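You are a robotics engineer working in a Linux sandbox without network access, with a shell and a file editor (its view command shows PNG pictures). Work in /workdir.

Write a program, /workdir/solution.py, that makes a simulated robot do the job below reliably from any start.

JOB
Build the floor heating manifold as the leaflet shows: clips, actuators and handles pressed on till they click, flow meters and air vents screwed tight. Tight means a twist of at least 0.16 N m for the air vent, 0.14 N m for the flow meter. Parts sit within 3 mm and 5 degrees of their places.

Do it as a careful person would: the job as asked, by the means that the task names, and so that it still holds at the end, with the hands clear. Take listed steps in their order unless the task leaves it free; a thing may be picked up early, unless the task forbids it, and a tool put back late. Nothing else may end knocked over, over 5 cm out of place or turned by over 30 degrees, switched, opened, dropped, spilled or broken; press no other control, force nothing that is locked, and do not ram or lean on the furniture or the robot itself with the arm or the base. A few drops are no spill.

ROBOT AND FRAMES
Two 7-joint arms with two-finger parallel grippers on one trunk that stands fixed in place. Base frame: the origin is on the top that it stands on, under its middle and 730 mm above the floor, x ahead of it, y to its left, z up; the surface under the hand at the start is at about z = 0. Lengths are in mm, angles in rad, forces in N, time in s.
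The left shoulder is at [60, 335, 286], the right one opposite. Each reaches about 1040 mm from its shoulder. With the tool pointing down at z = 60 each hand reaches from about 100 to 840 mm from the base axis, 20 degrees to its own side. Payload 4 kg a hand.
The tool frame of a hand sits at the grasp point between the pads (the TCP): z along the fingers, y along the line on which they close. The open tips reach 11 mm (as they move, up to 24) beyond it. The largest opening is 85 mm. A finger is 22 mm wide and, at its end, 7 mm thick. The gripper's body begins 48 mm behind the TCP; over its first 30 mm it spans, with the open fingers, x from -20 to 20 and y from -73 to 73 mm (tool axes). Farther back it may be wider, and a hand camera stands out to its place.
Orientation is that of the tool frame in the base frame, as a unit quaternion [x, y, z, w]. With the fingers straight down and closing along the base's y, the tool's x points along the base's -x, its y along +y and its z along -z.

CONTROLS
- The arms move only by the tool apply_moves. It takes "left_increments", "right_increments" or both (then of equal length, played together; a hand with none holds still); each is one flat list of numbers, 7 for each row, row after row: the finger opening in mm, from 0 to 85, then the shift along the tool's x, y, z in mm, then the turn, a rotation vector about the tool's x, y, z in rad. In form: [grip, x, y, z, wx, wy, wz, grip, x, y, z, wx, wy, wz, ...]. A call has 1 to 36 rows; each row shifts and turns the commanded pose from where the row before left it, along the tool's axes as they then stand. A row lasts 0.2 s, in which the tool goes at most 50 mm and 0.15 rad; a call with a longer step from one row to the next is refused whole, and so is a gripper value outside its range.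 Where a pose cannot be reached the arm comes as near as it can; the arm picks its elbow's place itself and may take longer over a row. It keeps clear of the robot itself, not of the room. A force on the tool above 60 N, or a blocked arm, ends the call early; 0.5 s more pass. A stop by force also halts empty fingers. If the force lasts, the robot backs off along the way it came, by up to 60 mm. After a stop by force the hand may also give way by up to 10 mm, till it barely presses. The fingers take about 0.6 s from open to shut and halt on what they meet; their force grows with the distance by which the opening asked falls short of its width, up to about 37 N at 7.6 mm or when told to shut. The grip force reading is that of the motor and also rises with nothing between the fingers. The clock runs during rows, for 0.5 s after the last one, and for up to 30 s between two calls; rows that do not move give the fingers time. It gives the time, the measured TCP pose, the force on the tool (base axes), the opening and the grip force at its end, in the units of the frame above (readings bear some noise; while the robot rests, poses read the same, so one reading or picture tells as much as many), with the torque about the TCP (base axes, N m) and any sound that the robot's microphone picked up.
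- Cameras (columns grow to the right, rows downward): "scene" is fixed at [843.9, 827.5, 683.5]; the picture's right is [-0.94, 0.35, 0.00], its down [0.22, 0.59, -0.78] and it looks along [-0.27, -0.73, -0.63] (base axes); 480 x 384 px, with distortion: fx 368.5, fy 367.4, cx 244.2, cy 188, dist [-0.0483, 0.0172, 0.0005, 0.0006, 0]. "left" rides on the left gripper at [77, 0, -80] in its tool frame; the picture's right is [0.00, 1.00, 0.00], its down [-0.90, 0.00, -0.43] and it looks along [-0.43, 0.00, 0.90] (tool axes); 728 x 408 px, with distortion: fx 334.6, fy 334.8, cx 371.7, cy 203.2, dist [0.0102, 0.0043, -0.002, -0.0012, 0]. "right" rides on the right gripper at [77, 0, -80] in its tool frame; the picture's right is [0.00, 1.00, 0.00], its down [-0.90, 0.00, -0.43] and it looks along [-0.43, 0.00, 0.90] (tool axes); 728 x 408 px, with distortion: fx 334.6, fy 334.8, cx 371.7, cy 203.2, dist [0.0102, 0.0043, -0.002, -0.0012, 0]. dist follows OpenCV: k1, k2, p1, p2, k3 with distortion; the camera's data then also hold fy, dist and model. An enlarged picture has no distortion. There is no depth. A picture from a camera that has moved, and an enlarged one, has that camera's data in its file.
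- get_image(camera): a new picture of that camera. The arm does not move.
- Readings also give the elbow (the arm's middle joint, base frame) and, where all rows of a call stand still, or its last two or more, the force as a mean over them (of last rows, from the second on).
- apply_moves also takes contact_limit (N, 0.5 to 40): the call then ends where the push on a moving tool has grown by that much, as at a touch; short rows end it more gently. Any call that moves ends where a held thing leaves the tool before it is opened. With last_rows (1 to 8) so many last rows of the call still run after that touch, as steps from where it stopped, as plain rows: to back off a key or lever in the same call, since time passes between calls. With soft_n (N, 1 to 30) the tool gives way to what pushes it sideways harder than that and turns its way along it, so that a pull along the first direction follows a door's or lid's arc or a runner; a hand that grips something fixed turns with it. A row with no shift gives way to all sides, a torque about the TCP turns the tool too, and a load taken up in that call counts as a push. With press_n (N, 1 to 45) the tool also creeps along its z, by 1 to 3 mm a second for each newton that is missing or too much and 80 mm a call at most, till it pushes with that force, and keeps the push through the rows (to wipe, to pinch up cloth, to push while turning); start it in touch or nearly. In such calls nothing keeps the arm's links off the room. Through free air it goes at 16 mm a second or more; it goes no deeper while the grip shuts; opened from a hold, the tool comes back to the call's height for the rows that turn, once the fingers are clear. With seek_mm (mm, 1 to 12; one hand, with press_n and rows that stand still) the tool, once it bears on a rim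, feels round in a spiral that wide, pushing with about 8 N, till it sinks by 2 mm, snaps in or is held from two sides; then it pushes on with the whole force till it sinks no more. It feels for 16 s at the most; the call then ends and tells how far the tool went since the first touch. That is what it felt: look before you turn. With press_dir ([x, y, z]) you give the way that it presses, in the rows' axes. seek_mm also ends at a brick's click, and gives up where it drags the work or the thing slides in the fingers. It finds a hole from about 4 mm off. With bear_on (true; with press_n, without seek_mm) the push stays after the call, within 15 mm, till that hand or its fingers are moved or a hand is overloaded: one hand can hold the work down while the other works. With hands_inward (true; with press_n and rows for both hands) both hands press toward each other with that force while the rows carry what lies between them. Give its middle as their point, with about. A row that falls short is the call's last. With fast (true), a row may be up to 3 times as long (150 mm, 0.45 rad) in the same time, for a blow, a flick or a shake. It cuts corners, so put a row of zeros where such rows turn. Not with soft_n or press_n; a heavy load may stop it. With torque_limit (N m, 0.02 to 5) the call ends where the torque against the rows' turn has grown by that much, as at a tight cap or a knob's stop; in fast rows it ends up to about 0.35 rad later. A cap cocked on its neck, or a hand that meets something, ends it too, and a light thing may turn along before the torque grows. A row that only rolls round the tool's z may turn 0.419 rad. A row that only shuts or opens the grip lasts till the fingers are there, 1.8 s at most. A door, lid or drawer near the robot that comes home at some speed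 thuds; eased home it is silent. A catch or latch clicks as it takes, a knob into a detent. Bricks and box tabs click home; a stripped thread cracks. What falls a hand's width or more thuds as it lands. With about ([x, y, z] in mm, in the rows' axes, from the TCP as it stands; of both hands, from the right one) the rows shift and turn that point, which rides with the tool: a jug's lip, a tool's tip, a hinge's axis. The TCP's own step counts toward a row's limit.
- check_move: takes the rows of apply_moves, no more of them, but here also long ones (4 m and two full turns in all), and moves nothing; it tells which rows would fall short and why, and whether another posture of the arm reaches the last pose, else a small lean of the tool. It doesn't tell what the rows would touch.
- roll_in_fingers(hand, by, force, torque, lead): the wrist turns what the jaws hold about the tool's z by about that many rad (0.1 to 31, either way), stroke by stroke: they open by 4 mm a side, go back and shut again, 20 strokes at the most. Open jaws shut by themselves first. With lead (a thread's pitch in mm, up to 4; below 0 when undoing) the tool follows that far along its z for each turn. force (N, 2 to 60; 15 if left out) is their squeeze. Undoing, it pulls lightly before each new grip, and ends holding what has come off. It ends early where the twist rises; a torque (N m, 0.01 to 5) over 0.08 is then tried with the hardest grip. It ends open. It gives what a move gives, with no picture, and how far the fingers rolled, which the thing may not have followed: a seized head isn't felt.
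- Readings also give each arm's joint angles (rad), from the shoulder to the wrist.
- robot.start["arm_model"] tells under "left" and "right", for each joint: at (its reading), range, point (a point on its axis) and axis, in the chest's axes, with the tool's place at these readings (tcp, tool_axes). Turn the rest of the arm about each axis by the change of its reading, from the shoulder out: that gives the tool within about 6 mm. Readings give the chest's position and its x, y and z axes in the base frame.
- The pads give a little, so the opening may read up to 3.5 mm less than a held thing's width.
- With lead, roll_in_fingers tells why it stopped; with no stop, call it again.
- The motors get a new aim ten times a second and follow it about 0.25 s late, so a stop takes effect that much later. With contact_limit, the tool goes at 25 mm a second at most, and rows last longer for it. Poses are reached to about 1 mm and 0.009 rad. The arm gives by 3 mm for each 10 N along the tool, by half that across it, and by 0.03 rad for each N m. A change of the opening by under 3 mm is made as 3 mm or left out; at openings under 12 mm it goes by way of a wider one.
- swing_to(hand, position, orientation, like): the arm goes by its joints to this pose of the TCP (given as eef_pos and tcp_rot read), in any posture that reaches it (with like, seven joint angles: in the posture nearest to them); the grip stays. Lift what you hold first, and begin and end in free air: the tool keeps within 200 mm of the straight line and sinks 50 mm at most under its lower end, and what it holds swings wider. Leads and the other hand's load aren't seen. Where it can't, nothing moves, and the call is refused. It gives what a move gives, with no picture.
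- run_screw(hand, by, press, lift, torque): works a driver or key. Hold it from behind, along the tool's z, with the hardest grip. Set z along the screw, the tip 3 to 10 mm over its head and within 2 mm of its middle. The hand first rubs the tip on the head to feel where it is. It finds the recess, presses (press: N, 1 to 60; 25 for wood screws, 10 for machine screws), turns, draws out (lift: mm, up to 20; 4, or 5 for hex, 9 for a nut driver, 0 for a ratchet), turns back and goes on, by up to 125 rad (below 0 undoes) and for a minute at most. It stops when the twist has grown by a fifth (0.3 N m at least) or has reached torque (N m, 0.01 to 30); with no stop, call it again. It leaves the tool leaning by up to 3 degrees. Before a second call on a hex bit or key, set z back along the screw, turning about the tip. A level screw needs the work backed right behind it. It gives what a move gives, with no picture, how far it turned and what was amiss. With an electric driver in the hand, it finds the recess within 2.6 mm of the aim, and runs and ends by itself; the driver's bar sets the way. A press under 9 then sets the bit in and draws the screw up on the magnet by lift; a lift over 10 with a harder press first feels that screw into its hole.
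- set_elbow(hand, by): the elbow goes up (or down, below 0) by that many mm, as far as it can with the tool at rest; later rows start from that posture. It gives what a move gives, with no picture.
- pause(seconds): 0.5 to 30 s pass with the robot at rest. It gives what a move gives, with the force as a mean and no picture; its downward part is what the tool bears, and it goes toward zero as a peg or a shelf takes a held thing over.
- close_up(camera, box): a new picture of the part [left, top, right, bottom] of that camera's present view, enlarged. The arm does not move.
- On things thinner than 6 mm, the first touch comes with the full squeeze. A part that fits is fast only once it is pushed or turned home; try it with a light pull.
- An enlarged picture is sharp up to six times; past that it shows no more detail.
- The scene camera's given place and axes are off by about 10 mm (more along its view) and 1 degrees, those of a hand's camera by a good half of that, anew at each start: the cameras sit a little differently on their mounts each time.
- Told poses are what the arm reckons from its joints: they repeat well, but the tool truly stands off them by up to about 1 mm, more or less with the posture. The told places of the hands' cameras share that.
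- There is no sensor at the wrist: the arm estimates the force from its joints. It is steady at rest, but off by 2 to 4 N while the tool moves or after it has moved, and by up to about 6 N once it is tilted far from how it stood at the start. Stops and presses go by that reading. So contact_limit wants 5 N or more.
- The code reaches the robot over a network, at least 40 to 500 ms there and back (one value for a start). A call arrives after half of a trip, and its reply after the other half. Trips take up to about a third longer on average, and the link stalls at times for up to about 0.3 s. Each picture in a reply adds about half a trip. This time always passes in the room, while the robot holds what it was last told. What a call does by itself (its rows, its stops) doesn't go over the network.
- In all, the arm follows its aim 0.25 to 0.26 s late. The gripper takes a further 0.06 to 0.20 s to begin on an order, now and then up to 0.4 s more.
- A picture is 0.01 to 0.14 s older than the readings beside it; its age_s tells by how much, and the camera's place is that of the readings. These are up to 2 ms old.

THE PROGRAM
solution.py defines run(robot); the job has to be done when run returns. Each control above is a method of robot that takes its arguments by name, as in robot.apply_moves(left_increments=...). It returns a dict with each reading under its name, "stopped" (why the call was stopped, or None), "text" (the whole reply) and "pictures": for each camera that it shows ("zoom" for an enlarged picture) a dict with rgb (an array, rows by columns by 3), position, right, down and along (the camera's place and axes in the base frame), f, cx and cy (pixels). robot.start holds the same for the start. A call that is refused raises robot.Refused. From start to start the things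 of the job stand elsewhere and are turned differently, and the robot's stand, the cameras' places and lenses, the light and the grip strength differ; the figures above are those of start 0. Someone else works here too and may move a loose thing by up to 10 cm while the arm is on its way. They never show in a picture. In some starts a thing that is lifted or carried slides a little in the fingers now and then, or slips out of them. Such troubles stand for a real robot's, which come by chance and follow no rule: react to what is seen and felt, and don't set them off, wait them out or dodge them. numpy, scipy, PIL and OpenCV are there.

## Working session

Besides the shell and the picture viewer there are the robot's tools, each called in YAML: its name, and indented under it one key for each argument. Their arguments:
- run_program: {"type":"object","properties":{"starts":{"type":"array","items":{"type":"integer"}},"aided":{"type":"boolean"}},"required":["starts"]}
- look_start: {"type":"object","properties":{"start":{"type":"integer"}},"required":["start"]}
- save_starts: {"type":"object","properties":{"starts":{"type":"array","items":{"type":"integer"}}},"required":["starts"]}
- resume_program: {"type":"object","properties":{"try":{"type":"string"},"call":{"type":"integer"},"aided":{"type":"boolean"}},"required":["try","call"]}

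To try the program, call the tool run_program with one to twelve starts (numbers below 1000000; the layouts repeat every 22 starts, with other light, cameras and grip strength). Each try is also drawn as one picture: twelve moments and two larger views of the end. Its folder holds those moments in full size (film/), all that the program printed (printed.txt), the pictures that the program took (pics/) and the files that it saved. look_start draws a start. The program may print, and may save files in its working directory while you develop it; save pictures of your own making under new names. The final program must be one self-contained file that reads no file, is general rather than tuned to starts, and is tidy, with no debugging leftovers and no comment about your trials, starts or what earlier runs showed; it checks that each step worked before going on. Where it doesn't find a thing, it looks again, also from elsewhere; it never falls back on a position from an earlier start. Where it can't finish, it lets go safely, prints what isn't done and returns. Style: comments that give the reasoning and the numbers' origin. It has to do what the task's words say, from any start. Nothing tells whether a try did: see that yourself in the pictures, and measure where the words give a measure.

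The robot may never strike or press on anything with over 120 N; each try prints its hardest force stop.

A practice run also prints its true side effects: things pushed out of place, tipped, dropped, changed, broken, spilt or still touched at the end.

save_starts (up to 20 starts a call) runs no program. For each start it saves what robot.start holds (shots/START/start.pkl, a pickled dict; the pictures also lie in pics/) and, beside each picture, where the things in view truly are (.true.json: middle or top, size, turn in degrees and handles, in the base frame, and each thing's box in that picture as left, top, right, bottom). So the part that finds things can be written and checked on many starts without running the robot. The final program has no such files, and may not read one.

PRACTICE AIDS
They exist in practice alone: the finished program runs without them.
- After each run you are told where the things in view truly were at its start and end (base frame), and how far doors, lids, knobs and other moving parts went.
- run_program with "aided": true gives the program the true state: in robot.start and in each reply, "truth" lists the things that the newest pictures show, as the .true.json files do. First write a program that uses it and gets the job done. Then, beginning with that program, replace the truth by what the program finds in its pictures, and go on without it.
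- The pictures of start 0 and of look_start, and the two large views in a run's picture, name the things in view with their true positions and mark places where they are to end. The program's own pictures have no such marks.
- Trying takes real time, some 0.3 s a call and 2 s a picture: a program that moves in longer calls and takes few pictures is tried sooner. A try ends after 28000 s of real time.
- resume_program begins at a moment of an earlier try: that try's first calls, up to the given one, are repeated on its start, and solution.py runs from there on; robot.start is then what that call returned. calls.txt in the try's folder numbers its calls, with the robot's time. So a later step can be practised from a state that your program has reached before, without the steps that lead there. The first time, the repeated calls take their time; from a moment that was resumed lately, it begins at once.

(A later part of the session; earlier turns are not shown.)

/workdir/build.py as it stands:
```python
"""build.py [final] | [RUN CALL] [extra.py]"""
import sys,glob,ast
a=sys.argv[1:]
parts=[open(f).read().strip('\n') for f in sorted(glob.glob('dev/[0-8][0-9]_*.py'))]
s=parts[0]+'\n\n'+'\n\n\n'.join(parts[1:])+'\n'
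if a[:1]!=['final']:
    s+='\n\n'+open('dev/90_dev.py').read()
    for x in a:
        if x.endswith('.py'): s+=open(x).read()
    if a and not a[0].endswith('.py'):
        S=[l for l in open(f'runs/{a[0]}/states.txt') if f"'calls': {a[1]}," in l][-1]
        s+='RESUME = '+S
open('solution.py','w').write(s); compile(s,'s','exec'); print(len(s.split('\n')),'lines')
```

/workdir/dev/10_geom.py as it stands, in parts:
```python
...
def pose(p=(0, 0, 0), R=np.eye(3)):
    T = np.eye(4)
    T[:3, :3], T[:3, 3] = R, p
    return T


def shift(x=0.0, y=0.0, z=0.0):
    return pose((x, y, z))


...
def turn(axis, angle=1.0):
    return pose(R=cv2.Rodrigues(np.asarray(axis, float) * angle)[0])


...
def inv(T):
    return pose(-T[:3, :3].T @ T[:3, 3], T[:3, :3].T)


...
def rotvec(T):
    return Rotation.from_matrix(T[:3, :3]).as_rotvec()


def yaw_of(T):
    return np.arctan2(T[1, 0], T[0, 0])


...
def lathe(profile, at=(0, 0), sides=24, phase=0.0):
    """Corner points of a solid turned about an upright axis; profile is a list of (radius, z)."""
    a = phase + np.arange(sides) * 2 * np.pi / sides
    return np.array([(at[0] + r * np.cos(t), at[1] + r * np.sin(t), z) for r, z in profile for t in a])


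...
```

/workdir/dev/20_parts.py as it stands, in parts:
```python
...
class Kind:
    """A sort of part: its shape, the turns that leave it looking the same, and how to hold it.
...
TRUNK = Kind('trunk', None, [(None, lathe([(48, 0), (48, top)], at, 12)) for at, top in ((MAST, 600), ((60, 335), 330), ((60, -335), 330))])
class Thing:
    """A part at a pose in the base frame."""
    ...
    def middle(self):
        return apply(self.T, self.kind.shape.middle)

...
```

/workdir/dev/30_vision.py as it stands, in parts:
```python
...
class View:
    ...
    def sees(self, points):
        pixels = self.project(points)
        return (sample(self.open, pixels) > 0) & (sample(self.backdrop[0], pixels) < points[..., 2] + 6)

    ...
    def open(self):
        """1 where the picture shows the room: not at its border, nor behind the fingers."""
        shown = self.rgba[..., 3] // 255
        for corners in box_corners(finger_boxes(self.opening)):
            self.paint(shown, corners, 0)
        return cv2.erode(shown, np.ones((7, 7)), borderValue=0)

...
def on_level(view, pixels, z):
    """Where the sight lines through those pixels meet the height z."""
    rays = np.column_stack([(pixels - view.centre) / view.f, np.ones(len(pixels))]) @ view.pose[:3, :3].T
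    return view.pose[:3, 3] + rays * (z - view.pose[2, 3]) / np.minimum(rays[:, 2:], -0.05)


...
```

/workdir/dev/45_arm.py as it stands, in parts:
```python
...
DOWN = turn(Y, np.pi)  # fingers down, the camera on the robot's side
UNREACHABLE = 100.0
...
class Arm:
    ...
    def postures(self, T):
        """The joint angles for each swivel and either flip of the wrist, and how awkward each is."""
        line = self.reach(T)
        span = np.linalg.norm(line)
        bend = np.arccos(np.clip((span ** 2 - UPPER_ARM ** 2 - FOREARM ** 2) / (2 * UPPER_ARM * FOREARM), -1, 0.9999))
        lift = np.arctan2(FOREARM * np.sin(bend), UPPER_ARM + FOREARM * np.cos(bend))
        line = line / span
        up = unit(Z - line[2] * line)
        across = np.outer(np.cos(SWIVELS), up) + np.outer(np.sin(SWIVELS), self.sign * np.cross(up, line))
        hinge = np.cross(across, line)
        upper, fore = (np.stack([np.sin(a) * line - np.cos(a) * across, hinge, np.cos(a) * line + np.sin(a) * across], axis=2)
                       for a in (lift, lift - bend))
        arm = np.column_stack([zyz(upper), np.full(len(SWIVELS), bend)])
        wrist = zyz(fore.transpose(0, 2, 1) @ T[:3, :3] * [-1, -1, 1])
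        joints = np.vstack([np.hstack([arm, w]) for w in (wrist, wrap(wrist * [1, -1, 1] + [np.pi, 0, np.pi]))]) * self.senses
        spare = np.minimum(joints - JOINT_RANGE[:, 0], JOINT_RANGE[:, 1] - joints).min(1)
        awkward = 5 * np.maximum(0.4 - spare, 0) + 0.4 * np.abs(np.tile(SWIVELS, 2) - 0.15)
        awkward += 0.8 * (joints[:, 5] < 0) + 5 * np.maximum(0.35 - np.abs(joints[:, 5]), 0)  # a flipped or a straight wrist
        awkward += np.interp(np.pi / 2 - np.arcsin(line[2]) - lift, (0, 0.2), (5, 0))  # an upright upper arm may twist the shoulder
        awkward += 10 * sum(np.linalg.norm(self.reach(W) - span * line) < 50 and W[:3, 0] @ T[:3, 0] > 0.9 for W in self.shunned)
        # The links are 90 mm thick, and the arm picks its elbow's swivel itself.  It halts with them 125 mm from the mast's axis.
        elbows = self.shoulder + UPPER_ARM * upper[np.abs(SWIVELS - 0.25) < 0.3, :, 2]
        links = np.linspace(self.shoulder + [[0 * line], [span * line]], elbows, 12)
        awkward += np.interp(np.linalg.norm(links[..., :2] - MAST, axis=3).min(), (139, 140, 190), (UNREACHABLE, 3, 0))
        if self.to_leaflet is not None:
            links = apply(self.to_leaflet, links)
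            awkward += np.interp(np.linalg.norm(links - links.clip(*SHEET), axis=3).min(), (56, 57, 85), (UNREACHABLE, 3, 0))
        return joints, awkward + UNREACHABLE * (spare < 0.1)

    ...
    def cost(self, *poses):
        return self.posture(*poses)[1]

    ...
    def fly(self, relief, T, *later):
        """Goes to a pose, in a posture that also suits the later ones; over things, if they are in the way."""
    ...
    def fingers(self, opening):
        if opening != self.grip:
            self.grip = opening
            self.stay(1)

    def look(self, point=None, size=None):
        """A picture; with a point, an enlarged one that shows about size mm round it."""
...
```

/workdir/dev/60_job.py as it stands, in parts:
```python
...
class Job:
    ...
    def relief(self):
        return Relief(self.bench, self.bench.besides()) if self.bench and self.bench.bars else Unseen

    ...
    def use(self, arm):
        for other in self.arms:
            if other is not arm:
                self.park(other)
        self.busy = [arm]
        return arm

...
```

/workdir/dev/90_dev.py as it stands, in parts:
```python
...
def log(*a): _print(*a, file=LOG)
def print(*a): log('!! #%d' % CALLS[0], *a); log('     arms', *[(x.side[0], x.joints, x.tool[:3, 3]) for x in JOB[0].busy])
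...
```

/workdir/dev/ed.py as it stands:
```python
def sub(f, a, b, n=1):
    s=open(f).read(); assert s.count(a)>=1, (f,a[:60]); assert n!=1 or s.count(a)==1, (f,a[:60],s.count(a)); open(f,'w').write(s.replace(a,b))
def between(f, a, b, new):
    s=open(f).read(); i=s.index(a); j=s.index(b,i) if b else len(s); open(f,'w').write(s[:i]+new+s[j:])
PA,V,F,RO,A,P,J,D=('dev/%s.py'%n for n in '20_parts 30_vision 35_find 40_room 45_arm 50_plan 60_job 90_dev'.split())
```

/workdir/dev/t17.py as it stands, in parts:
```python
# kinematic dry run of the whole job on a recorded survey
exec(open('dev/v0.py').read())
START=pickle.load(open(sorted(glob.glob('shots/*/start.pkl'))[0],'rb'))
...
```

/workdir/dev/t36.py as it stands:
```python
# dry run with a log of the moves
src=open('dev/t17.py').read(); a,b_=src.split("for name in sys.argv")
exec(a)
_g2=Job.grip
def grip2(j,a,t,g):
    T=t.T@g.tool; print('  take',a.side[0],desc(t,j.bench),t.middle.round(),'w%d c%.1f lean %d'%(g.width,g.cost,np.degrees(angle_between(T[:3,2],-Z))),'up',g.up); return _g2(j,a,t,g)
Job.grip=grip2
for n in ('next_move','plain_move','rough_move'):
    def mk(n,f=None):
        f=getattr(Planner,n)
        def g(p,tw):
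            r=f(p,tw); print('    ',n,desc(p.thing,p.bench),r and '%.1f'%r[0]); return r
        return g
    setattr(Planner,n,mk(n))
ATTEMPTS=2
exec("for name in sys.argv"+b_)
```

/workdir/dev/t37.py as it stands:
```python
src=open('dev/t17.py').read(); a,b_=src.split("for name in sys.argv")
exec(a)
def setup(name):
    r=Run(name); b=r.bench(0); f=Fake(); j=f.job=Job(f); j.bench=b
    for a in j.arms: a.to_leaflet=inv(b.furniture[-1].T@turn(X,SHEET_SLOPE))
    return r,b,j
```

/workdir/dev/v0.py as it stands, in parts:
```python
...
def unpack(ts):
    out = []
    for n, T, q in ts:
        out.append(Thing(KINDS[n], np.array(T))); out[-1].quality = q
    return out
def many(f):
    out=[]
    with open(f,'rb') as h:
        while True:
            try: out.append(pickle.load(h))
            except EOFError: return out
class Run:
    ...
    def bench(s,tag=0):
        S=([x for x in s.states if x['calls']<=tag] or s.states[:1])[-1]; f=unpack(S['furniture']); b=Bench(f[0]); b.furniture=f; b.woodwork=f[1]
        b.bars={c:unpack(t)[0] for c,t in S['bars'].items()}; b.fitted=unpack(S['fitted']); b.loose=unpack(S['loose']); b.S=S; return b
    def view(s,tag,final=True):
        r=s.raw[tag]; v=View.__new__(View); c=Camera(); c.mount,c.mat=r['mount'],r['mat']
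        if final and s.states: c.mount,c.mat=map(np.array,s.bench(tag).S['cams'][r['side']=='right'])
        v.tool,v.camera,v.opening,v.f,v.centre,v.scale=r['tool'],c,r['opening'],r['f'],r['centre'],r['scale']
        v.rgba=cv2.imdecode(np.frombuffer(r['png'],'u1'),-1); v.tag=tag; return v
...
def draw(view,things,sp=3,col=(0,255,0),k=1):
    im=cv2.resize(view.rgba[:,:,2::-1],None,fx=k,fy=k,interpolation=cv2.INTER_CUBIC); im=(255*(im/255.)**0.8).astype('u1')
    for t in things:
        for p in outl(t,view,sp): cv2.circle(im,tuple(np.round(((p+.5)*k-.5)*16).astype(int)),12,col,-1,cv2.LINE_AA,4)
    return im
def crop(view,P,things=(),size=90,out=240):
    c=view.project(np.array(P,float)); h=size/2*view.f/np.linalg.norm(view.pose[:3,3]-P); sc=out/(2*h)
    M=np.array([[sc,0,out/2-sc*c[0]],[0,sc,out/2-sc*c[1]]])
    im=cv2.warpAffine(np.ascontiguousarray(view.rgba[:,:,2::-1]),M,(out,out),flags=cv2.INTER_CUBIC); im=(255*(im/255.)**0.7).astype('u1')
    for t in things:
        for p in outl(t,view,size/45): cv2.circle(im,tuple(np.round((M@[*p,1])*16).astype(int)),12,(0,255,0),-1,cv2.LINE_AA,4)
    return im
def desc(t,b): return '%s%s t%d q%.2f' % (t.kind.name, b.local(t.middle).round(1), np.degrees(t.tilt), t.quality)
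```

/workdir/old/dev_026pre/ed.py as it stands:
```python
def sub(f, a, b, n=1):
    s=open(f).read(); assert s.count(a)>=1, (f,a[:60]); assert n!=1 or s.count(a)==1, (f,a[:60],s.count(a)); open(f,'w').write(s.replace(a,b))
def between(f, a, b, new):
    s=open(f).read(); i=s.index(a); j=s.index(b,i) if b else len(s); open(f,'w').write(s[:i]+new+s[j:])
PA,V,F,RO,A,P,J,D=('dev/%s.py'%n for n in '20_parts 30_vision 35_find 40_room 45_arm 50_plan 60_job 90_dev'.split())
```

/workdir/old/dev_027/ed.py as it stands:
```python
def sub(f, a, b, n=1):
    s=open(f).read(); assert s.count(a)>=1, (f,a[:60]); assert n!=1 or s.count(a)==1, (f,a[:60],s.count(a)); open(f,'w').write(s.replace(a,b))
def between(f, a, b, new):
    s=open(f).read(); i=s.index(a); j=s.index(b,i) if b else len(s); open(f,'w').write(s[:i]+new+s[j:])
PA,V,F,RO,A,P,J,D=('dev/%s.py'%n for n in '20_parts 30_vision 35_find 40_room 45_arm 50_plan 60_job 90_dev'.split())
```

```bash
cd /workdir && cat > /tmp/e.py <<'EOF'
exec(open('dev/ed.py').read())
sub(A,"lift, (0, 0.2), (5, 0))  # an upright upper arm may twist the shoulder","lift, (-0.08, 0, 0.2), (UNREACHABLE, 5, 0))  # leaning back twists the shoulder")
EOF
python3 /tmp/e.py; export OMP_NUM_THREADS=1 && (timeout 560 python3 dev/t36.py 027_start28  > /tmp/a.txt 2>&1 & timeout 560 python3 dev/t32.py 027_start28 027_start22 027_start25 027_start27 024_start13 > /tmp/b.txt 2>&1; wait; cat /tmp/a.txt | cut -c1-200 | grep -v "^     " | tail -n +27;  cat /tmp/b.txt | cut -c1-400 | head -50); head -c 1500 runs/027_start21/log.txt
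```

```text
  take r actuator[-277.9  -48.    34. ] t90 q0.75 [ 277. -150.   34.] w38 c1.0 lean 55 up [0. 0. 1.]
  take r actuator[-200. -140.   40.] t0 q0.55 [ 397. -160.   40.] w38 c0.3 lean 0 up None
  take r actuator[-248.8  189.    19. ] t89 q0.58 [130.  38.  19.] w38 c1.0 lean 44 up [0. 0. 1.]
  take r actuator[-200. -140.   40.] t0 q0.55 [ 397. -160.   40.] w38 c0.3 lean 0 up None
  take r actuator[-413.   -35.2   34. ] t90 q0.73 [ 173. -236.   34.] w38 c0.9 lean 44 up [0. 0. 1.]
  take r actuator[-200. -140.   40.] t0 q0.55 [ 397. -160.   40.] w38 c0.3 lean 0 up None
  take r actuator[-278.7   58.9   34. ] t90 q0.68 [201. -75.  34.] w38 c0.9 lean 10 up [1. 0. 0.]
  take r actuator[-200. -140.   34.] t90 q0.55 [ 397. -160.   34.] w38 c0.9 lean 45 up [0. 0. 1.]
  take r actuator[-200. -140.   40.] t0 q0.55 [ 397. -160.   40.] w38 c0.3 lean 0 up None
  take r red handle[-458.6 -225.7   17.6] t23 q0.73 [ 275. -403.   18.] w17 c1.8 lean 35 up [0. 0. 1.]
  take r red handle[-200. -140.   27.] t0 q0.55 [ 397. -160.   27.] w17 c0.3 lean 0 up None
  take r blue handle[-392.4 -224.7   23.5] t90 q0.74 [ 321. -356.   24.] w52 c2.9 lean 44 up [0. 0. 1.]
  take r blue handle[-200. -140.   27.] t0 q0.55 [ 397. -160.   27.] w17 c0.3 lean 0 up None
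  take r red thermometer[ 314.1 -189.3   36.2] t0 q0.56 [795. 169.  36.] w38 c1.8 lean 34 up [0.75 0.2  0.62]
  take r red thermometer[   0.  -180.    27.4] t51 q0.55 [567. -46.  27.] w38 c0.3 lean 51 up None
  take r blue thermometer[ 244.9 -189.4   36.7] t0 q0.59 [746. 120.  37.] w38 c2.4 lean 24 up [-0.68 -0.39  0.62]
  take r blue thermometer[  -0.  -180.    27.4] t51 q0.55 [567. -46.  27.] w38 c0.3 lean 51 up None
027_start28 rows 5377 loaded 2052 z pct [ 45.  58.  96. 127. 150.] over manifold 570 off mat 46 low ok 41 41 swings 0 awk 2.7 127s
027_start28 ok [611. 376. 323.] [212. -28. 311.] [(-560, 110, 'there is no free way')]
027_start22 ok [429. 408. 338.] [ 428. -251.  338.] []
027_start25 ok [429. 407. 338.] [ 429. -251.  338.] []
027_start27 ok [429. 407. 338.] [ 429. -252.  338.] []
024_start13 ok [429. 292. 339.] [ 430. -366.  339.] []
   #39 find_bar flow bar[ -28.5 -128.2   52.1] t0 q0.57 [-0.  0. -0.]
   #39 find_bar return bar[ -28.5 -194.4   52. ] t0 q0.54 [-0.1 -0.  -0. ]
survey [439.7  80.6   0. ] 45.0 ['flow bar[ -28.5 -128.2   52.1] t0 q0.57', 'return bar[ -28.5 -194.4   52. ] t0 q0.54', 'leaflet[-62. 243. 132.] t0 q0.00'] 
  blue handle[-269.9 -169.9   23.5] t90 q0.83; flow meter[299.4  61.6  26.3] t96 q0.80; actuator[-290.    49.6   40. ] t0 q0.76; actuator[-370.4  -30.5   40. ] t0 q0.76; flow meter[279.  -12.8  26.3] t96 q0.75; red handle[-467.1 -168.9    8.5] t89 q0.72; air vent[387.9 -24.   30. ] t90 q0.72; flow meter[232.7 -44.8  26.3] t96 q0.71; flow meter[182.8  67.6  26.3] t96 q0.68; blue thermometer[ 245.7 -188.2   37.3] t0 q0.68; red thermometer[ 315.5 -188.1   36.7] t0 q0.67; actuator[-241.4  -28.2   34. ] t90 q0.66; clip[-332.6 -120.3   24. ] t90 q0.66; clip[-462.7 -251.7   13.7] t175 q0.65; actuator[-332.   152.9   19. ] t90 q0.65; clip[-285.9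 -252.8   11.9] t179 q0.61; clip[-506.2  -93.     9. ] t89 q0.51; air vent[232.1  64.2  30. ] t89 q0.46
  #54 update [-193.1    0. ] actuator[-241.3  -28.6   34. ] t90 q0.73; actuator[-289.9   48.6   40. ] t0 q0.61
  #60 update [-241.3  -28.6] actuator[-241.1  -28.4   34.4] t95 q0.72; actuator[-289.7   48.9   40. ] t0 q0.69
  take r actuator[-241.1  -28.4   34.4] t95 q0.72 w38/54 c1.6 lean 50 z 42.8
   #64 see actuator q0.79 [-0.3 -0.4  0.3] [ 0.1  0.  -0. ]
   #66 apply r {} [-232.4  -18.9   44.8] F [ 2.1  0.2 -1.4] Mz -0.27 w 37.4 the right for
```

look_start:
  start: 21

```text
clock: 0.0
left_eef_pos: [424.1, 178.3, 350.3]
left_tcp_rot: [-0.001, 1.0, 0.0, 0.0]
left_contact_force: [0.0, 0.0, 0.0]
left_ft_torque: [0.0, 0.0, 0.0]
left_opening: 85.0
left_grasp_force: 0.0
left_joint angles: [-0.257, 0.304, -0.887, 1.475, 0.234, 1.473, 2.51]
left_elbow: [174.9, 367.9, 688.9]
right_eef_pos: [499.0, -335.6, 244.3]
right_tcp_rot: [0.001, 1.0, 0.0, 0.001]
right_contact_force: [0.0, 0.0, 0.0]
right_ft_torque: [0.0, 0.0, 0.0]
right_opening: 85.0
right_grasp_force: 0.1
right_joint angles: [-0.752, 0.719, -1.312, 1.587, 0.705, 1.389, 2.506]
right_elbow: [252.2, -523.0, 606.9]
chest position: [0.2, -0.1, 285.8]
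chest axes: [[1.0, 0.0, 0.0], [0.0, 1.0, 0.0], [0.0, 0.0, 1.0]]
pictures: runs/029_start21/pics/000_scene.png, runs/029_start21/pics/000_right.png, runs/029_start21/pics/000_left.png
```

```bash
cd /workdir
cat > /tmp/t.py <<'EOF'
exec(open('dev/v0.py').read())
r=Run('027_start21'); b=Run('027_start28').bench(0); S=dict(b.S); print(b.frame[:3,3],np.degrees(yaw_of(b.frame)),desc(b.furniture[-1],b))
ts=[]
for f in [f for f in r.fits if f['what']=='update'][2:5]:
    for t in unpack(f['things']):
        ts=[o for o in ts if np.linalg.norm(o.middle-t.middle)>12]+[t]
print(len(ts),[desc(t,b) for t in ts])
S['loose']=[(t.kind.name,t.T.tolist(),float(t.quality)) for t in ts]
open('runs/027_start21/states.txt','w').write(repr(S)+'\n')
EOF
export OMP_NUM_THREADS=1; python3 /tmp/t.py;  (timeout 560 python3 dev/t36.py 027_start21  > /tmp/a.txt 2>&1 & timeout 560 python3 dev/t17.py 024_start13 024_start15 > /tmp/b.txt 2>&1; wait; cat /tmp/a.txt | cut -c1-200 | grep -v "^     " ;  cat /tmp/b.txt | cut -c1-400 | head -50)
```

```text
[439.36  80.75   0.  ] 45.062119676561345 leaflet[ 65.  258.1 132. ] t0 q0.00
18 ['flow meter[299.6  61.1  26.3] t96 q0.80', 'air vent[388.  -24.5  30. ] t90 q0.72', 'blue thermometer[ 245.8 -188.6   37.3] t0 q0.68', 'red thermometer[ 315.6 -188.6   36.7] t0 q0.67', 'blue handle[-269.8 -170.2   23.5] t90 q0.83', 'actuator[-289.8   49.4   40. ] t0 q0.76', 'actuator[-370.2  -30.7   40. ] t0 q0.76', 'red handle[-467.  -169.     8.5] t89 q0.72', 'clip[-332.5 -120.5   24. ] t90 q0.66', 'clip[-462.7 -251.9   13.7] t175 q0.65', 'actuator[-331.8  152.6   19. ] t90 q0.65', 'clip[-285.9 -253.1   11.9] t179 q0.61', 'clip[-506.   -93.1    9. ] t89 q0.51', 'flow meter[279.1 -13.3  26.3] t96 q0.75', 'flow meter[232.8 -45.3  26.3] t96 q0.71', 'flow meter[183.   67.2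  26.3] t96 q0.68', 'actuator[-241.3  -28.5   34. ] t90 q0.66', 'air vent[232.3  63.7  30. ] t89 q0.46']
  take l flow meter[183.   67.2  26.3] t96 q0.68 [521. 258.  26.] w16 c3.4 lean 29 up [0. 0. 1.]
  take r actuator[-241.3  -28.5   34. ] t90 q0.66 [ 289. -110.   34.] w38 c1.8 lean 24 up [0. 0. 1.]
  take r flow bar[ -28.3 -128.2   52. ] t0 q0.51 [510. -30.  52.] w30 c1.9 lean 0 up None
  take r return bar[ -28.4 -194.7   51.9] t0 q0.49 [557. -77.  52.] w30 c0.7 lean 0 up None
  take r clip[-332.5 -120.5   24. ] t90 q0.66 [ 290. -240.   24.] w48 c3.3 lean 30 up [0. 0. 1.]
  take r clip[-180. -180.   29.] t0 q0.55 [ 440. -174.   29.] w48 c0.3 lean 0 up None
  take r clip[-506.   -93.1    9. ] t89 q0.51 [ 148. -343.    9.] w48 c1.1 lean 44 up [0. 0. 1.]
  take r clip[-180. -140.   29.] t0 q0.55 [ 411. -146.   29.] w48 c0.3 lean 0 up None
  take r clip[-462.7 -251.9   13.7] t175 q0.65 [ 291. -425.   14.] w48 c1.2 lean 55 up [-1. -0. -0.]
  take r clip[-180. -180.   24.] t89 q0.55 [ 440. -174.   24.] w48 c1.1 lean 35 up [0. 0. 1.]
  take r clip[-180. -160.   29.] t0 q0.55 [ 425. -160.   29.] w48 c0.3 lean 0 up None
  take r clip[-285.9 -253.1   11.9] t179 q0.61 [ 417. -300.   12.] w48 c1.1 lean 45 up [-1. -0. -0.]
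  take r clip[  -0. -180.   24.] t89 q0.55 [567. -46.  24.] w48 c1.3 lean 29 up [0. 0. 1.]
  take r clip[  -0. -180.   29.] t0 q0.55 [567. -46.  29.] w48 c0.3 lean 0 up None
  take l flow meter[ 300. -100.   43.] t0 q0.55 [722. 222.  43.] w16 c0.0 lean 0 up None
  take r flow meter[279.1 -13.3  26.3] t96 q0.75 [646. 269.  26.] w16 c5.7 lean 29 up [0. 0. 1.]
  take r flow meter[  -0. -180.   43.] t0 q0.55 [567. -46.  43.] w16 c0.0 lean 0 up None
  take l flow meter[232.8 -45.3  26.3] t96 q0.71 [636. 214.  26.] w16 c3.5 lean 34 up [0. 0. 1.]
  take l flow meter[240. -40.  43.] t0 q0.55 [637. 222.  43.] w16 c0.3 lean 0 up None
  take l flow meter[299.6  61.1  26.3] t96 q0.80 [608. 336.  26.] w25 c1.2 lean 4 up [ 0.99  0.   -0.12]
  take l flow meter[240.  -40.   26.3] t96 q0.55 [637. 222.  26.] w16 c2.9 lean 40 up [0. 0. 1.]
  take l flow meter[240. -40.  43.] t0 q0.55 [637. 222.  43.] w16 c0.3 lean 0 up None
  take l air vent[388.  -24.5  30. ] t90 q0.72 [731. 338.  30.] w30 c1.0 lean 44 up [0. 0. 1.]
  take l air vent[240. -40.  40.] t0 q0.55 [637. 222.  40.] w30 c0.3 lean 0 up None
  take l air vent[232.3  63.7  30. ] t89 q0.46 [558. 290.  30.] w30 c1.4 lean 25 up [0. 0. 1.]
  take l air vent[240. -40.  40.] t0 q0.55 [637. 222.  40.] w30 c0.3 lean 0 up None
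  take l actuator[-280.  -80.   40.] t0 q0.55 [ 298. -174.   40.] w38 c0.3 lean 0 up None
  take r actuator[-289.8   49.4   40. ] t0 q0.76 [200. -90.  40.] w38 c0.3 lean 0 up None
  take l actuator[-370.2  -30.7   40. ] t0 q0.76 [ 200. -203.   40.] w38 c0.6 lean 29 up [0. 0. 1.]
  take r actuator[-300.    0.   40.] t0 q0.55 [ 227. -132.   40.] w38 c0.3 lean 0 up None
  take r actuator[-331.8  152.6   19. ] t90 q0.65 [ 97. -46.  19.] w38 c1.7 lean 45 up [0. 0. 1.]
actuator at -75 mm on the return bar: a pose is out of reach
  take r actuator[-331.8  152.6   19. ] t90 q0.65 [ 97. -46.  19.] w38 c1.7 lean 45 up [0. 0. 1.]
actuator at -75 mm on the return bar: a pose is out of reach
actuator at -75 mm on the return bar: gave up actuator at -75 mm on the return bar
027_start21 rows 3711 loaded 1423 z pct [ 49.  69.  96. 128. 150.] over manifold 423 off mat 27 low ok 27 28 swings 0 awk 1.6 89s
024_start13 rows 4761 loaded 1855 z pct [ 43.  59. 100. 128. 157.] over manifold 564 off mat 33 low ok 38 38 swings 0 awk 0.7 108s
024_start15 rows 4703 loaded 1816 z pct [ 45.  61.  99. 127. 150.] over manifold 565 off mat 53 low ok 39 39 swings 0 awk 3.1 133s
```

```bash
cd /workdir && cat > /tmp/t.py <<'EOF'
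exec(open('dev/v0.py').read())
r=Run('027_start21'); b=r.bench(0)
t=min(b.loose,key=lambda t:t.middle[0]); print(desc(t,b),t.middle,t.T[:3,2])
ims=[]
for tag in sorted(r.raw):
    v=r.view(tag,False)
    if tag<60 and v.sees(t.middle[None])[0]: ims.append(crop(v,t.middle,[t,Thing(Kind('m',None,[('red',TRUNK.shape.solids[0][1])]),np.eye(4))],size=300,out=400)); print(tag,v.pose[:3,3])
ims=ims[:6]+[0*ims[0]]*(6-len(ims[:6]))
cv2.imwrite('v/m1.png',np.vstack([np.hstack(ims[:3]),np.hstack(ims[3:6])]))
EOF
python3 /tmp/t.py
```

```text
actuator[-331.8  152.6   19. ] t90 q0.65 [ 96.94 -46.3   19.  ] [ 0.98  0.2  -0.  ]
8 [329.81 172.22 404.39]
25 [337.56 182.22 403.49]
32 [ 141.32 -232.82  425.14]
35 [ 344.98 -299.88  396.51]
37 [355.02 -42.31 396.35]
39 [191.68  50.49 375.65]
58 [ 288.58 -196.74  226.32]
```

View /workdir/v/m1.png

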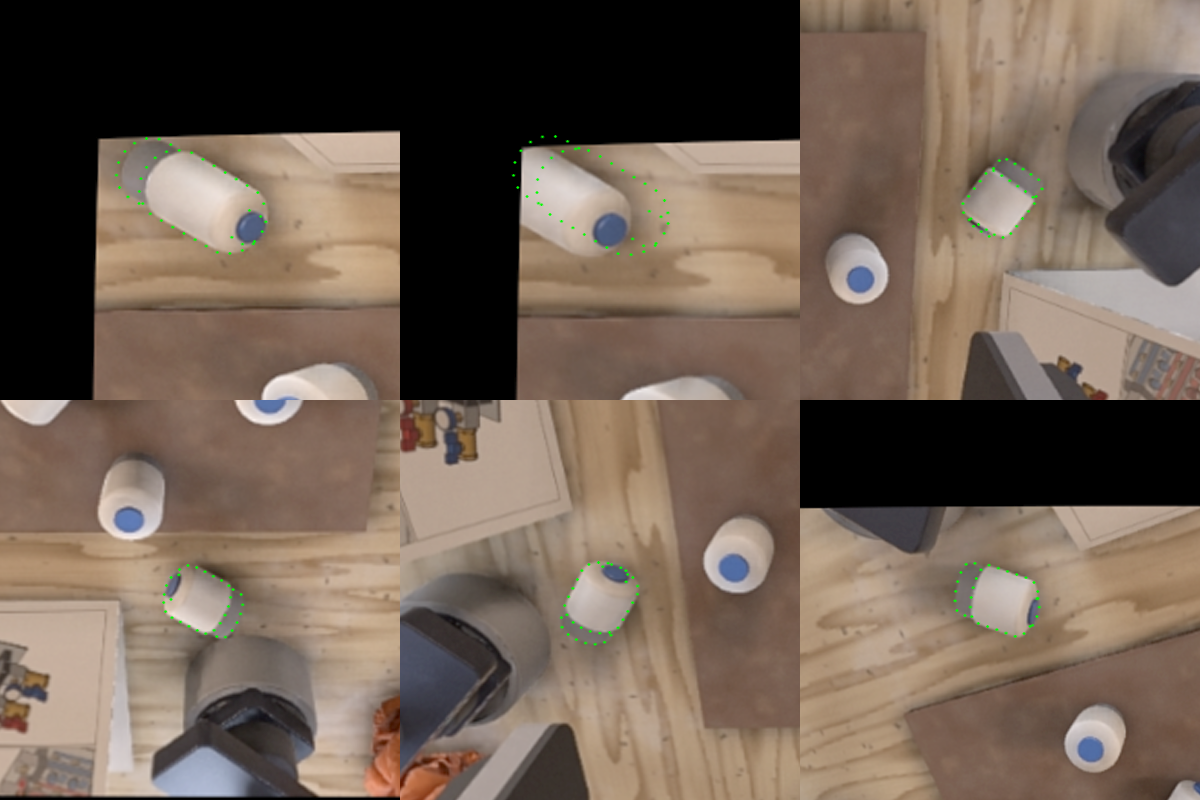

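View /workdir/runs/029_start21/pics/000_scene.png

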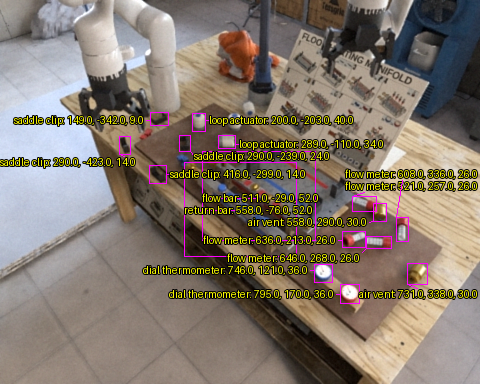

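```bash
cd /workdir && cat > dev/e5.py <<'EOF'

def EXTRA(j):
    L, R = j.arms; rb = j.robot
    for box in ([215, 0, 315, 130], [100, 0, 220, 140]):
        p = rb.close_up(camera='scene', box=box)['pictures']['zoom']; cv2.imwrite('scene%d.png' % box[0], p['rgb'][..., ::-1])
    j.use(R)
    def tool(x, y, z, lean, yaw=0, flip=0): return shift(x, y, z) @ turn(Z, yaw) @ turn(Y, lean) @ turn(Z, flip) @ DOWN
    for flip in (0, np.pi):
        T = tool(230, -46, 110, 0.8, 0.2, flip); log('cost', flip, R.cost(T), R.cost(tool(105, -46, 22, 0.8, 0.2, flip)), L.cost(tool(105, -46, 22, 0.8, 0.2, flip)))
    T = tool(230, -46, 110, 0.8, 0.2, 0)
    R.fingers(54); R.fly(j.relief(), T); log(R.joints, R.tool)
    R.look(); R.look(np.array([35, 0, 60]), 200)
    def check(what, poses):
        steps = [inv(A) @ B for A, B in zip([R.aim] + poses, poses)]
        d = rb.check_move(right_increments=[float(x) for s in steps for x in (R.grip, *s[:3, 3], *rotvec(s))])
        log(what, {k: v for k, v in d.items() if k not in ('pictures',)})
    for y, z in ((-46, 24), (-46, 110), (0, 24), (0, 110)):
        check((y, z), [tool(x, y, z, 0.8, 0.2) for x in range(200, 50, -5)])
    check('down', [tool(97, -46, z, 0.8, 0.2) for z in range(110, 20, -5)])
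EOF
python3 - <<'EOF'
import ast
S=ast.literal_eval(open('/workdir/runs/027_start21/states.txt').read()); print(S['calls'],S['busy'],S['grips'])
S['calls']=0;S['busy']=[0,1];S['grips']=[85,85]
open('/workdir/runs/027_start21/states.txt','w').write(repr(S)+'\n')
EOF
python3 build.py 027_start21 0 dev/e5.py
```

```text
100 [0] [46, 85]
2338 lines
```

run_program:
  starts: [21]
  aided: true

```text
start 21: the program ran to its end; ended at 11 s after 14 calls; force stops 0; side effects: none; picture: runs/030_start21/film.png
truly, at the start (base frame, mm): flow bar middle [511.0, -29.0, 52.0], turned 45.0 degrees; dial thermometer middle [795.0, 170.0, 36.0], turned 45.0 degrees; return bar middle [558.0, -76.0, 52.0], turned 45.0 degrees; dial thermometer middle [746.0, 121.0, 36.0], turned 45.0 degrees; saddle clip middle [416.0, -299.0, 14.0], turned -45.0 degrees; saddle clip middle [149.0, -342.0, 9.0], turned -137.0 degrees; saddle clip middle [290.0, -423.0, 14.0], turned -64.0 degrees; saddle clip middle [290.0, -239.0, 24.0], turned 102.0 degrees; flow meter middle [521.0, 257.0, 26.0], turned -20.0 degrees; flow meter middle [646.0, 268.0, 26.0], turned -139.0 degrees; flow meter middle [636.0, 213.0, 26.0], turned 51.0 degrees; flow meter middle [608.0, 336.0, 26.0], turned -90.0 degrees; air vent middle [558.0, 290.0, 30.0], turned -98.0 degrees; air vent middle [731.0, 338.0, 30.0], turned -134.0 degrees; loop actuator middle [289.0, -110.0, 34.0], turned 180.0 degrees; loop actuator middle [200.0, -203.0, 40.0], turned 45.0 degrees
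truly, at the end (base frame, mm): flow bar middle [511.0, -29.0, 52.0], turned 45.0 degrees; dial thermometer middle [795.0, 170.0, 36.0], turned 45.0 degrees; return bar middle [558.0, -76.0, 52.0], turned 45.0 degrees; dial thermometer middle [746.0, 121.0, 36.0], turned 45.0 degrees; saddle clip middle [416.0, -299.0, 14.0], turned -45.0 degrees; saddle clip middle [149.0, -342.0, 9.0], turned -137.0 degrees; saddle clip middle [290.0, -423.0, 14.0], turned -64.0 degrees; saddle clip middle [290.0, -239.0, 24.0], turned 102.0 degrees; flow meter middle [521.0, 257.0, 26.0], turned -20.0 degrees; flow meter middle [646.0, 268.0, 26.0], turned -139.0 degrees; flow meter middle [636.0, 213.0, 26.0], turned 51.0 degrees; flow meter middle [608.0, 336.0, 26.0], turned -90.0 degrees; air vent middle [558.0, 290.0, 30.0], turned -98.0 degrees; air vent middle [731.0, 338.0, 30.0], turned -134.0 degrees; loop actuator middle [289.0, -110.0, 34.0], turned 180.0 degrees; loop actuator middle [200.0, -203.0, 40.0], turned 45.0 degrees
```

```bash
cd /workdir && cut -c1-1200 runs/030_start21/log.txt; ls runs/030_start21 runs/030_start21/pics; python3 - <<'EOF'
import cv2,glob,numpy as np
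d='/workdir/runs/030_start21/'
fs=sorted(glob.glob(d+'scene*.png'))+sorted(glob.glob(d+'pics/*.png'))[-2:]
ims=[cv2.imread(f) for f in fs]; ims=[cv2.resize(i,(int(i.shape[1]*400/i.shape[0]),400)) for i in ims]
a=np.hstack(ims[:2]); b=np.hstack(ims[2:]); w=max(a.shape[1],b.shape[1])
cv2.imwrite('/workdir/v/m1.png',np.vstack([np.pad(x,((0,0),(0,w-x.shape[1]),(0,0))) for x in (a,b)]))
EOF
```

```text
cost 0 0.04471975511965977 0.10328624014669875 0.24011153130815266
cost 3.141592653589793 0.04471975511965977 0.04471975511965977 0.24011153130815266
[ 0.1  1.2 -1.1  1.6  0.4  1.4  2. ] [[ -0.7  -0.2  -0.7 229.7]
 [ -0.1   1.   -0.1 -46.1]
 [  0.7   0.   -0.7 109.9]
 [  0.    0.    0.    1. ]]
(-46, 24) {'stopped': None, 'text': "right hand would fall short: row 28, 29, 30 (row 28: the arm would meet the robot's body; short by 4.0 mm and 0.0 rad; no clear posture reaches the last pose from here)", 'right hand would fall short': "row 28, 29, 30 (row 28: the arm would meet the robot's body; short by 4.0 mm and 0.0 rad; no clear posture reaches the last pose from here)", 'truth': [{'name': 'flow bar', 'centre': [511.0, -29.0, 52.0], 'size': [377.0, 30.0, 68.0], 'yaw': 45.0, 'tilt': 0, 'foot_top_z': [18.0, 86.0]}, {'name': 'dial thermometer', 'centre': [795.0, 170.0, 36.0], 'size': [38.0, 38.0, 32.0], 'yaw': 45.0, 'tilt': 0, 'foot_top_z': [20.0, 52.0]}, {'name': 'return bar', 'centre': [558.0, -76.0, 52.0], 'size': [377.0, 30.0, 68.0], 'yaw': 45.0, 'tilt': 0, 'foot_top_z': [18.0, 86.0]}, {'name': 'dial thermometer', 'centre': [746.0, 121.0, 36.0], 'size': [38.0, 38.0, 32.0], 'yaw': 45.0, 'tilt': 0, 'foot_top_z': [20.0, 52.0]}, {'name': 'saddle clip', 'centre': [416.0, -299.0, 14.0], 'size': [18.0, 48.0, 28.0], 'yaw': -45.0, 'tilt': 180, 'foot_top_z': [0.0, 28.0]}, {'name': 'saddle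 clip', 'centre': [149.0, -342.0, 9.0], 'size': [18.0, 48.0, 28.0], 'yaw': -137.0, 'tilt': 90, '
(-46, 110) {'stopped': None, 'text': 'every row is in reach', 'every row is in reach': '', 'truth': [{'name': 'flow bar', 'centre': [511.0, -29.0, 52.0], 'size': [377.0, 30.0, 68.0], 'yaw': 45.0, 'tilt': 0, 'foot_top_z': [18.0, 86.0]}, {'name': 'dial thermometer', 'centre': [795.0, 170.0, 36.0], 'size': [38.0, 38.0, 32.0], 'yaw': 45.0, 'tilt': 0, 'foot_top_z': [20.0, 52.0]}, {'name': 'return bar', 'centre': [558.0, -76.0, 52.0], 'size': [377.0, 30.0, 68.0], 'yaw': 45.0, 'tilt': 0, 'foot_top_z': [18.0, 86.0]}, {'name': 'dial thermometer', 'centre': [746.0, 121.0, 36.0], 'size': [38.0, 38.0, 32.0], 'yaw': 45.0, 'tilt': 0, 'foot_top_z': [20.0, 52.0]}, {'name': 'saddle clip', 'centre': [416.0, -299.0, 14.0], 'size': [18.0, 48.0, 28.0], 'yaw': -45.0, 'tilt': 180, 'foot_top_z': [0.0, 28.0]}, {'name': 'saddle clip', 'centre': [149.0, -342.0, 9.0], 'size': [18.0, 48.0, 28.0], 'yaw': -137.0, 'tilt': 90, 'foot_top_z': [0.0, 18.0]}, {'name': 'saddle clip', 'centre': [290.0, -423.0, 14.0], 'size': [18.0, 48.0, 28.0], 'yaw': -64.0, 'tilt': 180, 'foot_top_z': [0.0, 28.0]}, {'name': 'saddle clip', 'centre': [290.0, -239.0, 24.0], 'size': [18.0, 48.0, 28.0], 'yaw': 102.0, 'tilt': 90, 'foot_top_z':
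(0, 24) {'stopped': None, 'text': "right hand would fall short: row 29, 30 (row 29: the arm would meet the robot's body; short by 4.0 mm and 0.0 rad; no clear posture reaches the last pose from here)", 'right hand would fall short': "row 29, 30 (row 29: the arm would meet the robot's body; short by 4.0 mm and 0.0 rad; no clear posture reaches the last pose from here)", 'truth': [{'name': 'flow bar', 'centre': [511.0, -29.0, 52.0], 'size': [377.0, 30.0, 68.0], 'yaw': 45.0, 'tilt': 0, 'foot_top_z': [18.0, 86.0]}, {'name': 'dial thermometer', 'centre': [795.0, 170.0, 36.0], 'size': [38.0, 38.0, 32.0], 'yaw': 45.0, 'tilt': 0, 'foot_top_z': [20.0, 52.0]}, {'name': 'return bar', 'centre': [558.0, -76.0, 52.0], 'size': [377.0, 30.0, 68.0], 'yaw': 45.0, 'tilt': 0, 'foot_top_z': [18.0, 86.0]}, {'name': 'dial thermometer', 'centre': [746.0, 121.0, 36.0], 'size': [38.0, 38.0, 32.0], 'yaw': 45.0, 'tilt': 0, 'foot_top_z': [20.0, 52.0]}, {'name': 'saddle clip', 'centre': [416.0, -299.0, 14.0], 'size': [18.0, 48.0, 28.0], 'yaw': -45.0, 'tilt': 180, 'foot_top_z': [0.0, 28.0]}, {'name': 'saddle clip', 'centre': [149.0, -342.0, 9.0], 'size': [18.0, 48.0, 28.0], 'yaw': -137.0, 'tilt': 90, 'foot_top_z
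(0, 110) {'stopped': None, 'text': 'every row is in reach', 'every row is in reach': '', 'truth': [{'name': 'flow bar', 'centre': [511.0, -29.0, 52.0], 'size': [377.0, 30.0, 68.0], 'yaw': 45.0, 'tilt': 0, 'foot_top_z': [18.0, 86.0]}, {'name': 'dial thermometer', 'centre': [795.0, 170.0, 36.0], 'size': [38.0, 38.0, 32.0], 'yaw': 45.0, 'tilt': 0, 'foot_top_z': [20.0, 52.0]}, {'name': 'return bar', 'centre': [558.0, -76.0, 52.0], 'size': [377.0, 30.0, 68.0], 'yaw': 45.0, 'tilt': 0, 'foot_top_z': [18.0, 86.0]}, {'name': 'dial thermometer', 'centre': [746.0, 121.0, 36.0], 'size': [38.0, 38.0, 32.0], 'yaw': 45.0, 'tilt': 0, 'foot_top_z': [20.0, 52.0]}, {'name': 'saddle clip', 'centre': [416.0, -299.0, 14.0], 'size': [18.0, 48.0, 28.0], 'yaw': -45.0, 'tilt': 180, 'foot_top_z': [0.0, 28.0]}, {'name': 'saddle clip', 'centre': [149.0, -342.0, 9.0], 'size': [18.0, 48.0, 28.0], 'yaw': -137.0, 'tilt': 90, 'foot_top_z': [0.0, 18.0]}, {'name': 'saddle clip', 'centre': [290.0, -423.0, 14.0], 'size': [18.0, 48.0, 28.0], 'yaw': -64.0, 'tilt': 180, 'foot_top_z': [0.0, 28.0]}, {'name': 'saddle clip', 'centre': [290.0, -239.0, 24.0], 'size': [18.0, 48.0, 28.0], 'yaw': 102.0, 'tilt': 90, 'foot_top_z': [
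down {'stopped': None, 'text': 'every row is in reach', 'every row is in reach': '', 'truth': [{'name': 'flow bar', 'centre': [511.0, -29.0, 52.0], 'size': [377.0, 30.0, 68.0], 'yaw': 45.0, 'tilt': 0, 'foot_top_z': [18.0, 86.0]}, {'name': 'dial thermometer', 'centre': [795.0, 170.0, 36.0], 'size': [38.0, 38.0, 32.0], 'yaw': 45.0, 'tilt': 0, 'foot_top_z': [20.0, 52.0]}, {'name': 'return bar', 'centre': [558.0, -76.0, 52.0], 'size': [377.0, 30.0, 68.0], 'yaw': 45.0, 'tilt': 0, 'foot_top_z': [18.0, 86.0]}, {'name': 'dial thermometer', 'centre': [746.0, 121.0, 36.0], 'size': [38.0, 38.0, 32.0], 'yaw': 45.0, 'tilt': 0, 'foot_top_z': [20.0, 52.0]}, {'name': 'saddle clip', 'centre': [416.0, -299.0, 14.0], 'size': [18.0, 48.0, 28.0], 'yaw': -45.0, 'tilt': 180, 'foot_top_z': [0.0, 28.0]}, {'name': 'saddle clip', 'centre': [149.0, -342.0, 9.0], 'size': [18.0, 48.0, 28.0], 'yaw': -137.0, 'tilt': 90, 'foot_top_z': [0.0, 18.0]}, {'name': 'saddle clip', 'centre': [290.0, -423.0, 14.0], 'size': [18.0, 48.0, 28.0], 'yaw': -64.0, 'tilt': 180, 'foot_top_z': [0.0, 28.0]}, {'name': 'saddle clip', 'centre': [290.0, -239.0, 24.0], 'size': [18.0, 48.0, 28.0], 'yaw': 102.0, 'tilt': 90, 'foot_top_z': [15.0
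== end #14 cpu 1 pics 2 {'get_image': 3, 'sim': 9, 'close_up': 3, 'apply_moves': 11, 'check_move': 2} 139 MB
runs/030_start21:
calls.txt
film
film.png
log.txt
pics
printed.txt
scene100.png
scene215.png
solution.py
views.pkl

runs/030_start21/pics:
000_left.json
000_left.png
000_right.json
000_right.png
000_scene.json
000_scene.png
001_left.json
001_left.png
002_right.json
002_right.png
003_zoom.json
003_zoom.png
004_zoom.json
004_zoom.png
009_right.json
009_right.png
010_zoom.json
010_zoom.png
```

View /workdir/v/m1.png

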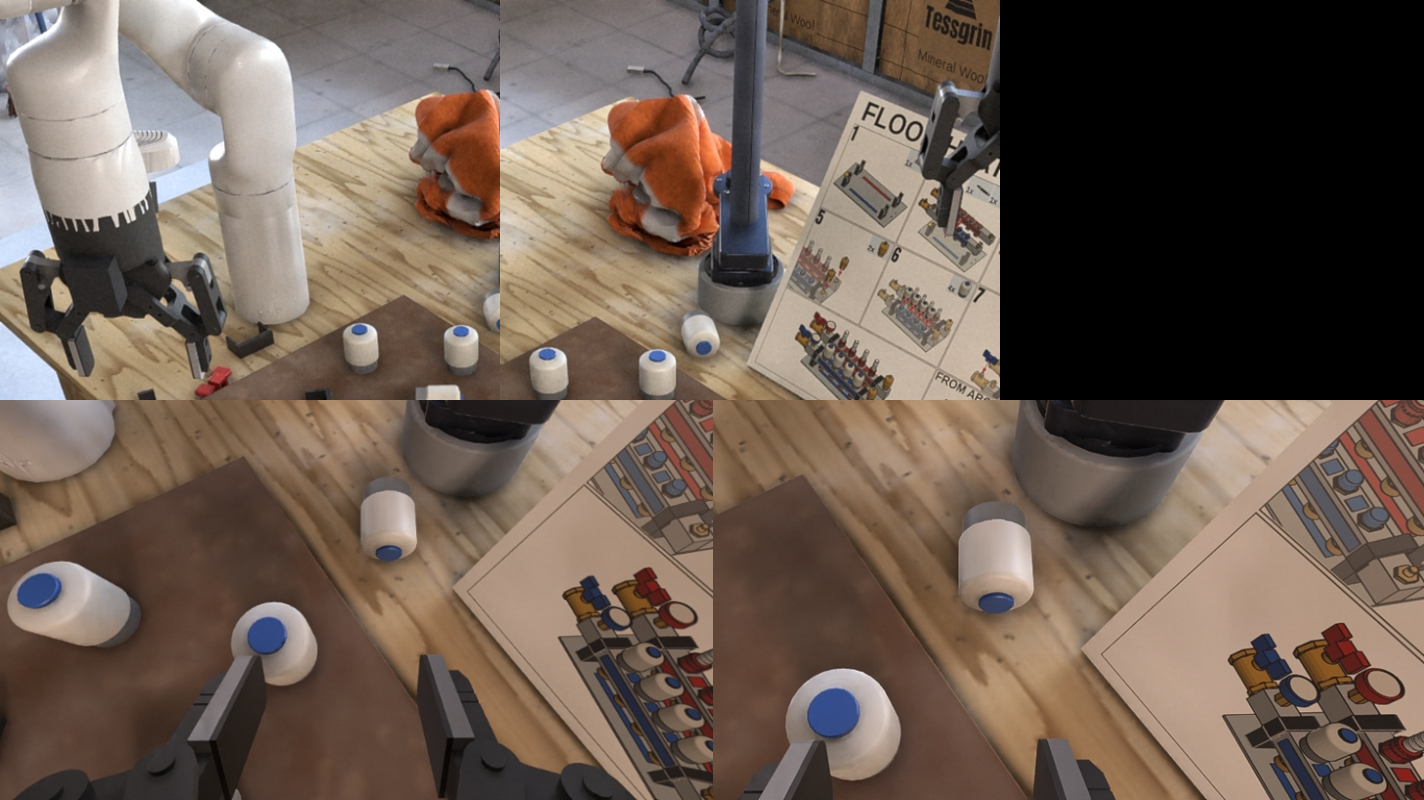

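```bash
cd /workdir && cat > /tmp/t.py <<'EOF'
exec(open('dev/v0.py').read())
import json
raw=many('runs/030_start21/views.pkl'); r=Run('027_start21'); r.raw={0:raw[0]}; v=r.view(0)
print(on_level(v,np.array([(474,97),(440,90),(505,88),(415,62),(10,72),(60,82),(100,62),(115,35)],float),0))
K=Kind('m',None,[('red',lathe([(44,0),(44,50)],(20,0))),('blue',lathe([(36,50),(36,150)],(20,0))),('red',lathe([(22,150),(22,600)],(20,0))),('red',lathe([(46,0),(46,330)],(60,-335)))])
ims=[draw(v,[Thing(K,np.eye(4))])]
r=Run('027_start21')
for tag in (32,37,39): ims.append(draw(r.view(tag),[Thing(K,np.eye(4))]))
cv2.imwrite('v/m1.png',np.vstack([np.hstack(ims[:2]),np.hstack(ims[2:])]))
EOF
python3 /tmp/t.py
```

```text
[[  56.12   -2.87    0.  ]
 [  54.58  -30.34    0.  ]
 [  42.57   20.72    0.  ]
 [  30.32  -54.56    0.  ]
 [ 105.61 -385.82    0.  ]
 [ 106.9  -338.82    0.  ]
 [  81.24 -315.97    0.  ]
 [  51.07 -317.18   -0.  ]]
```

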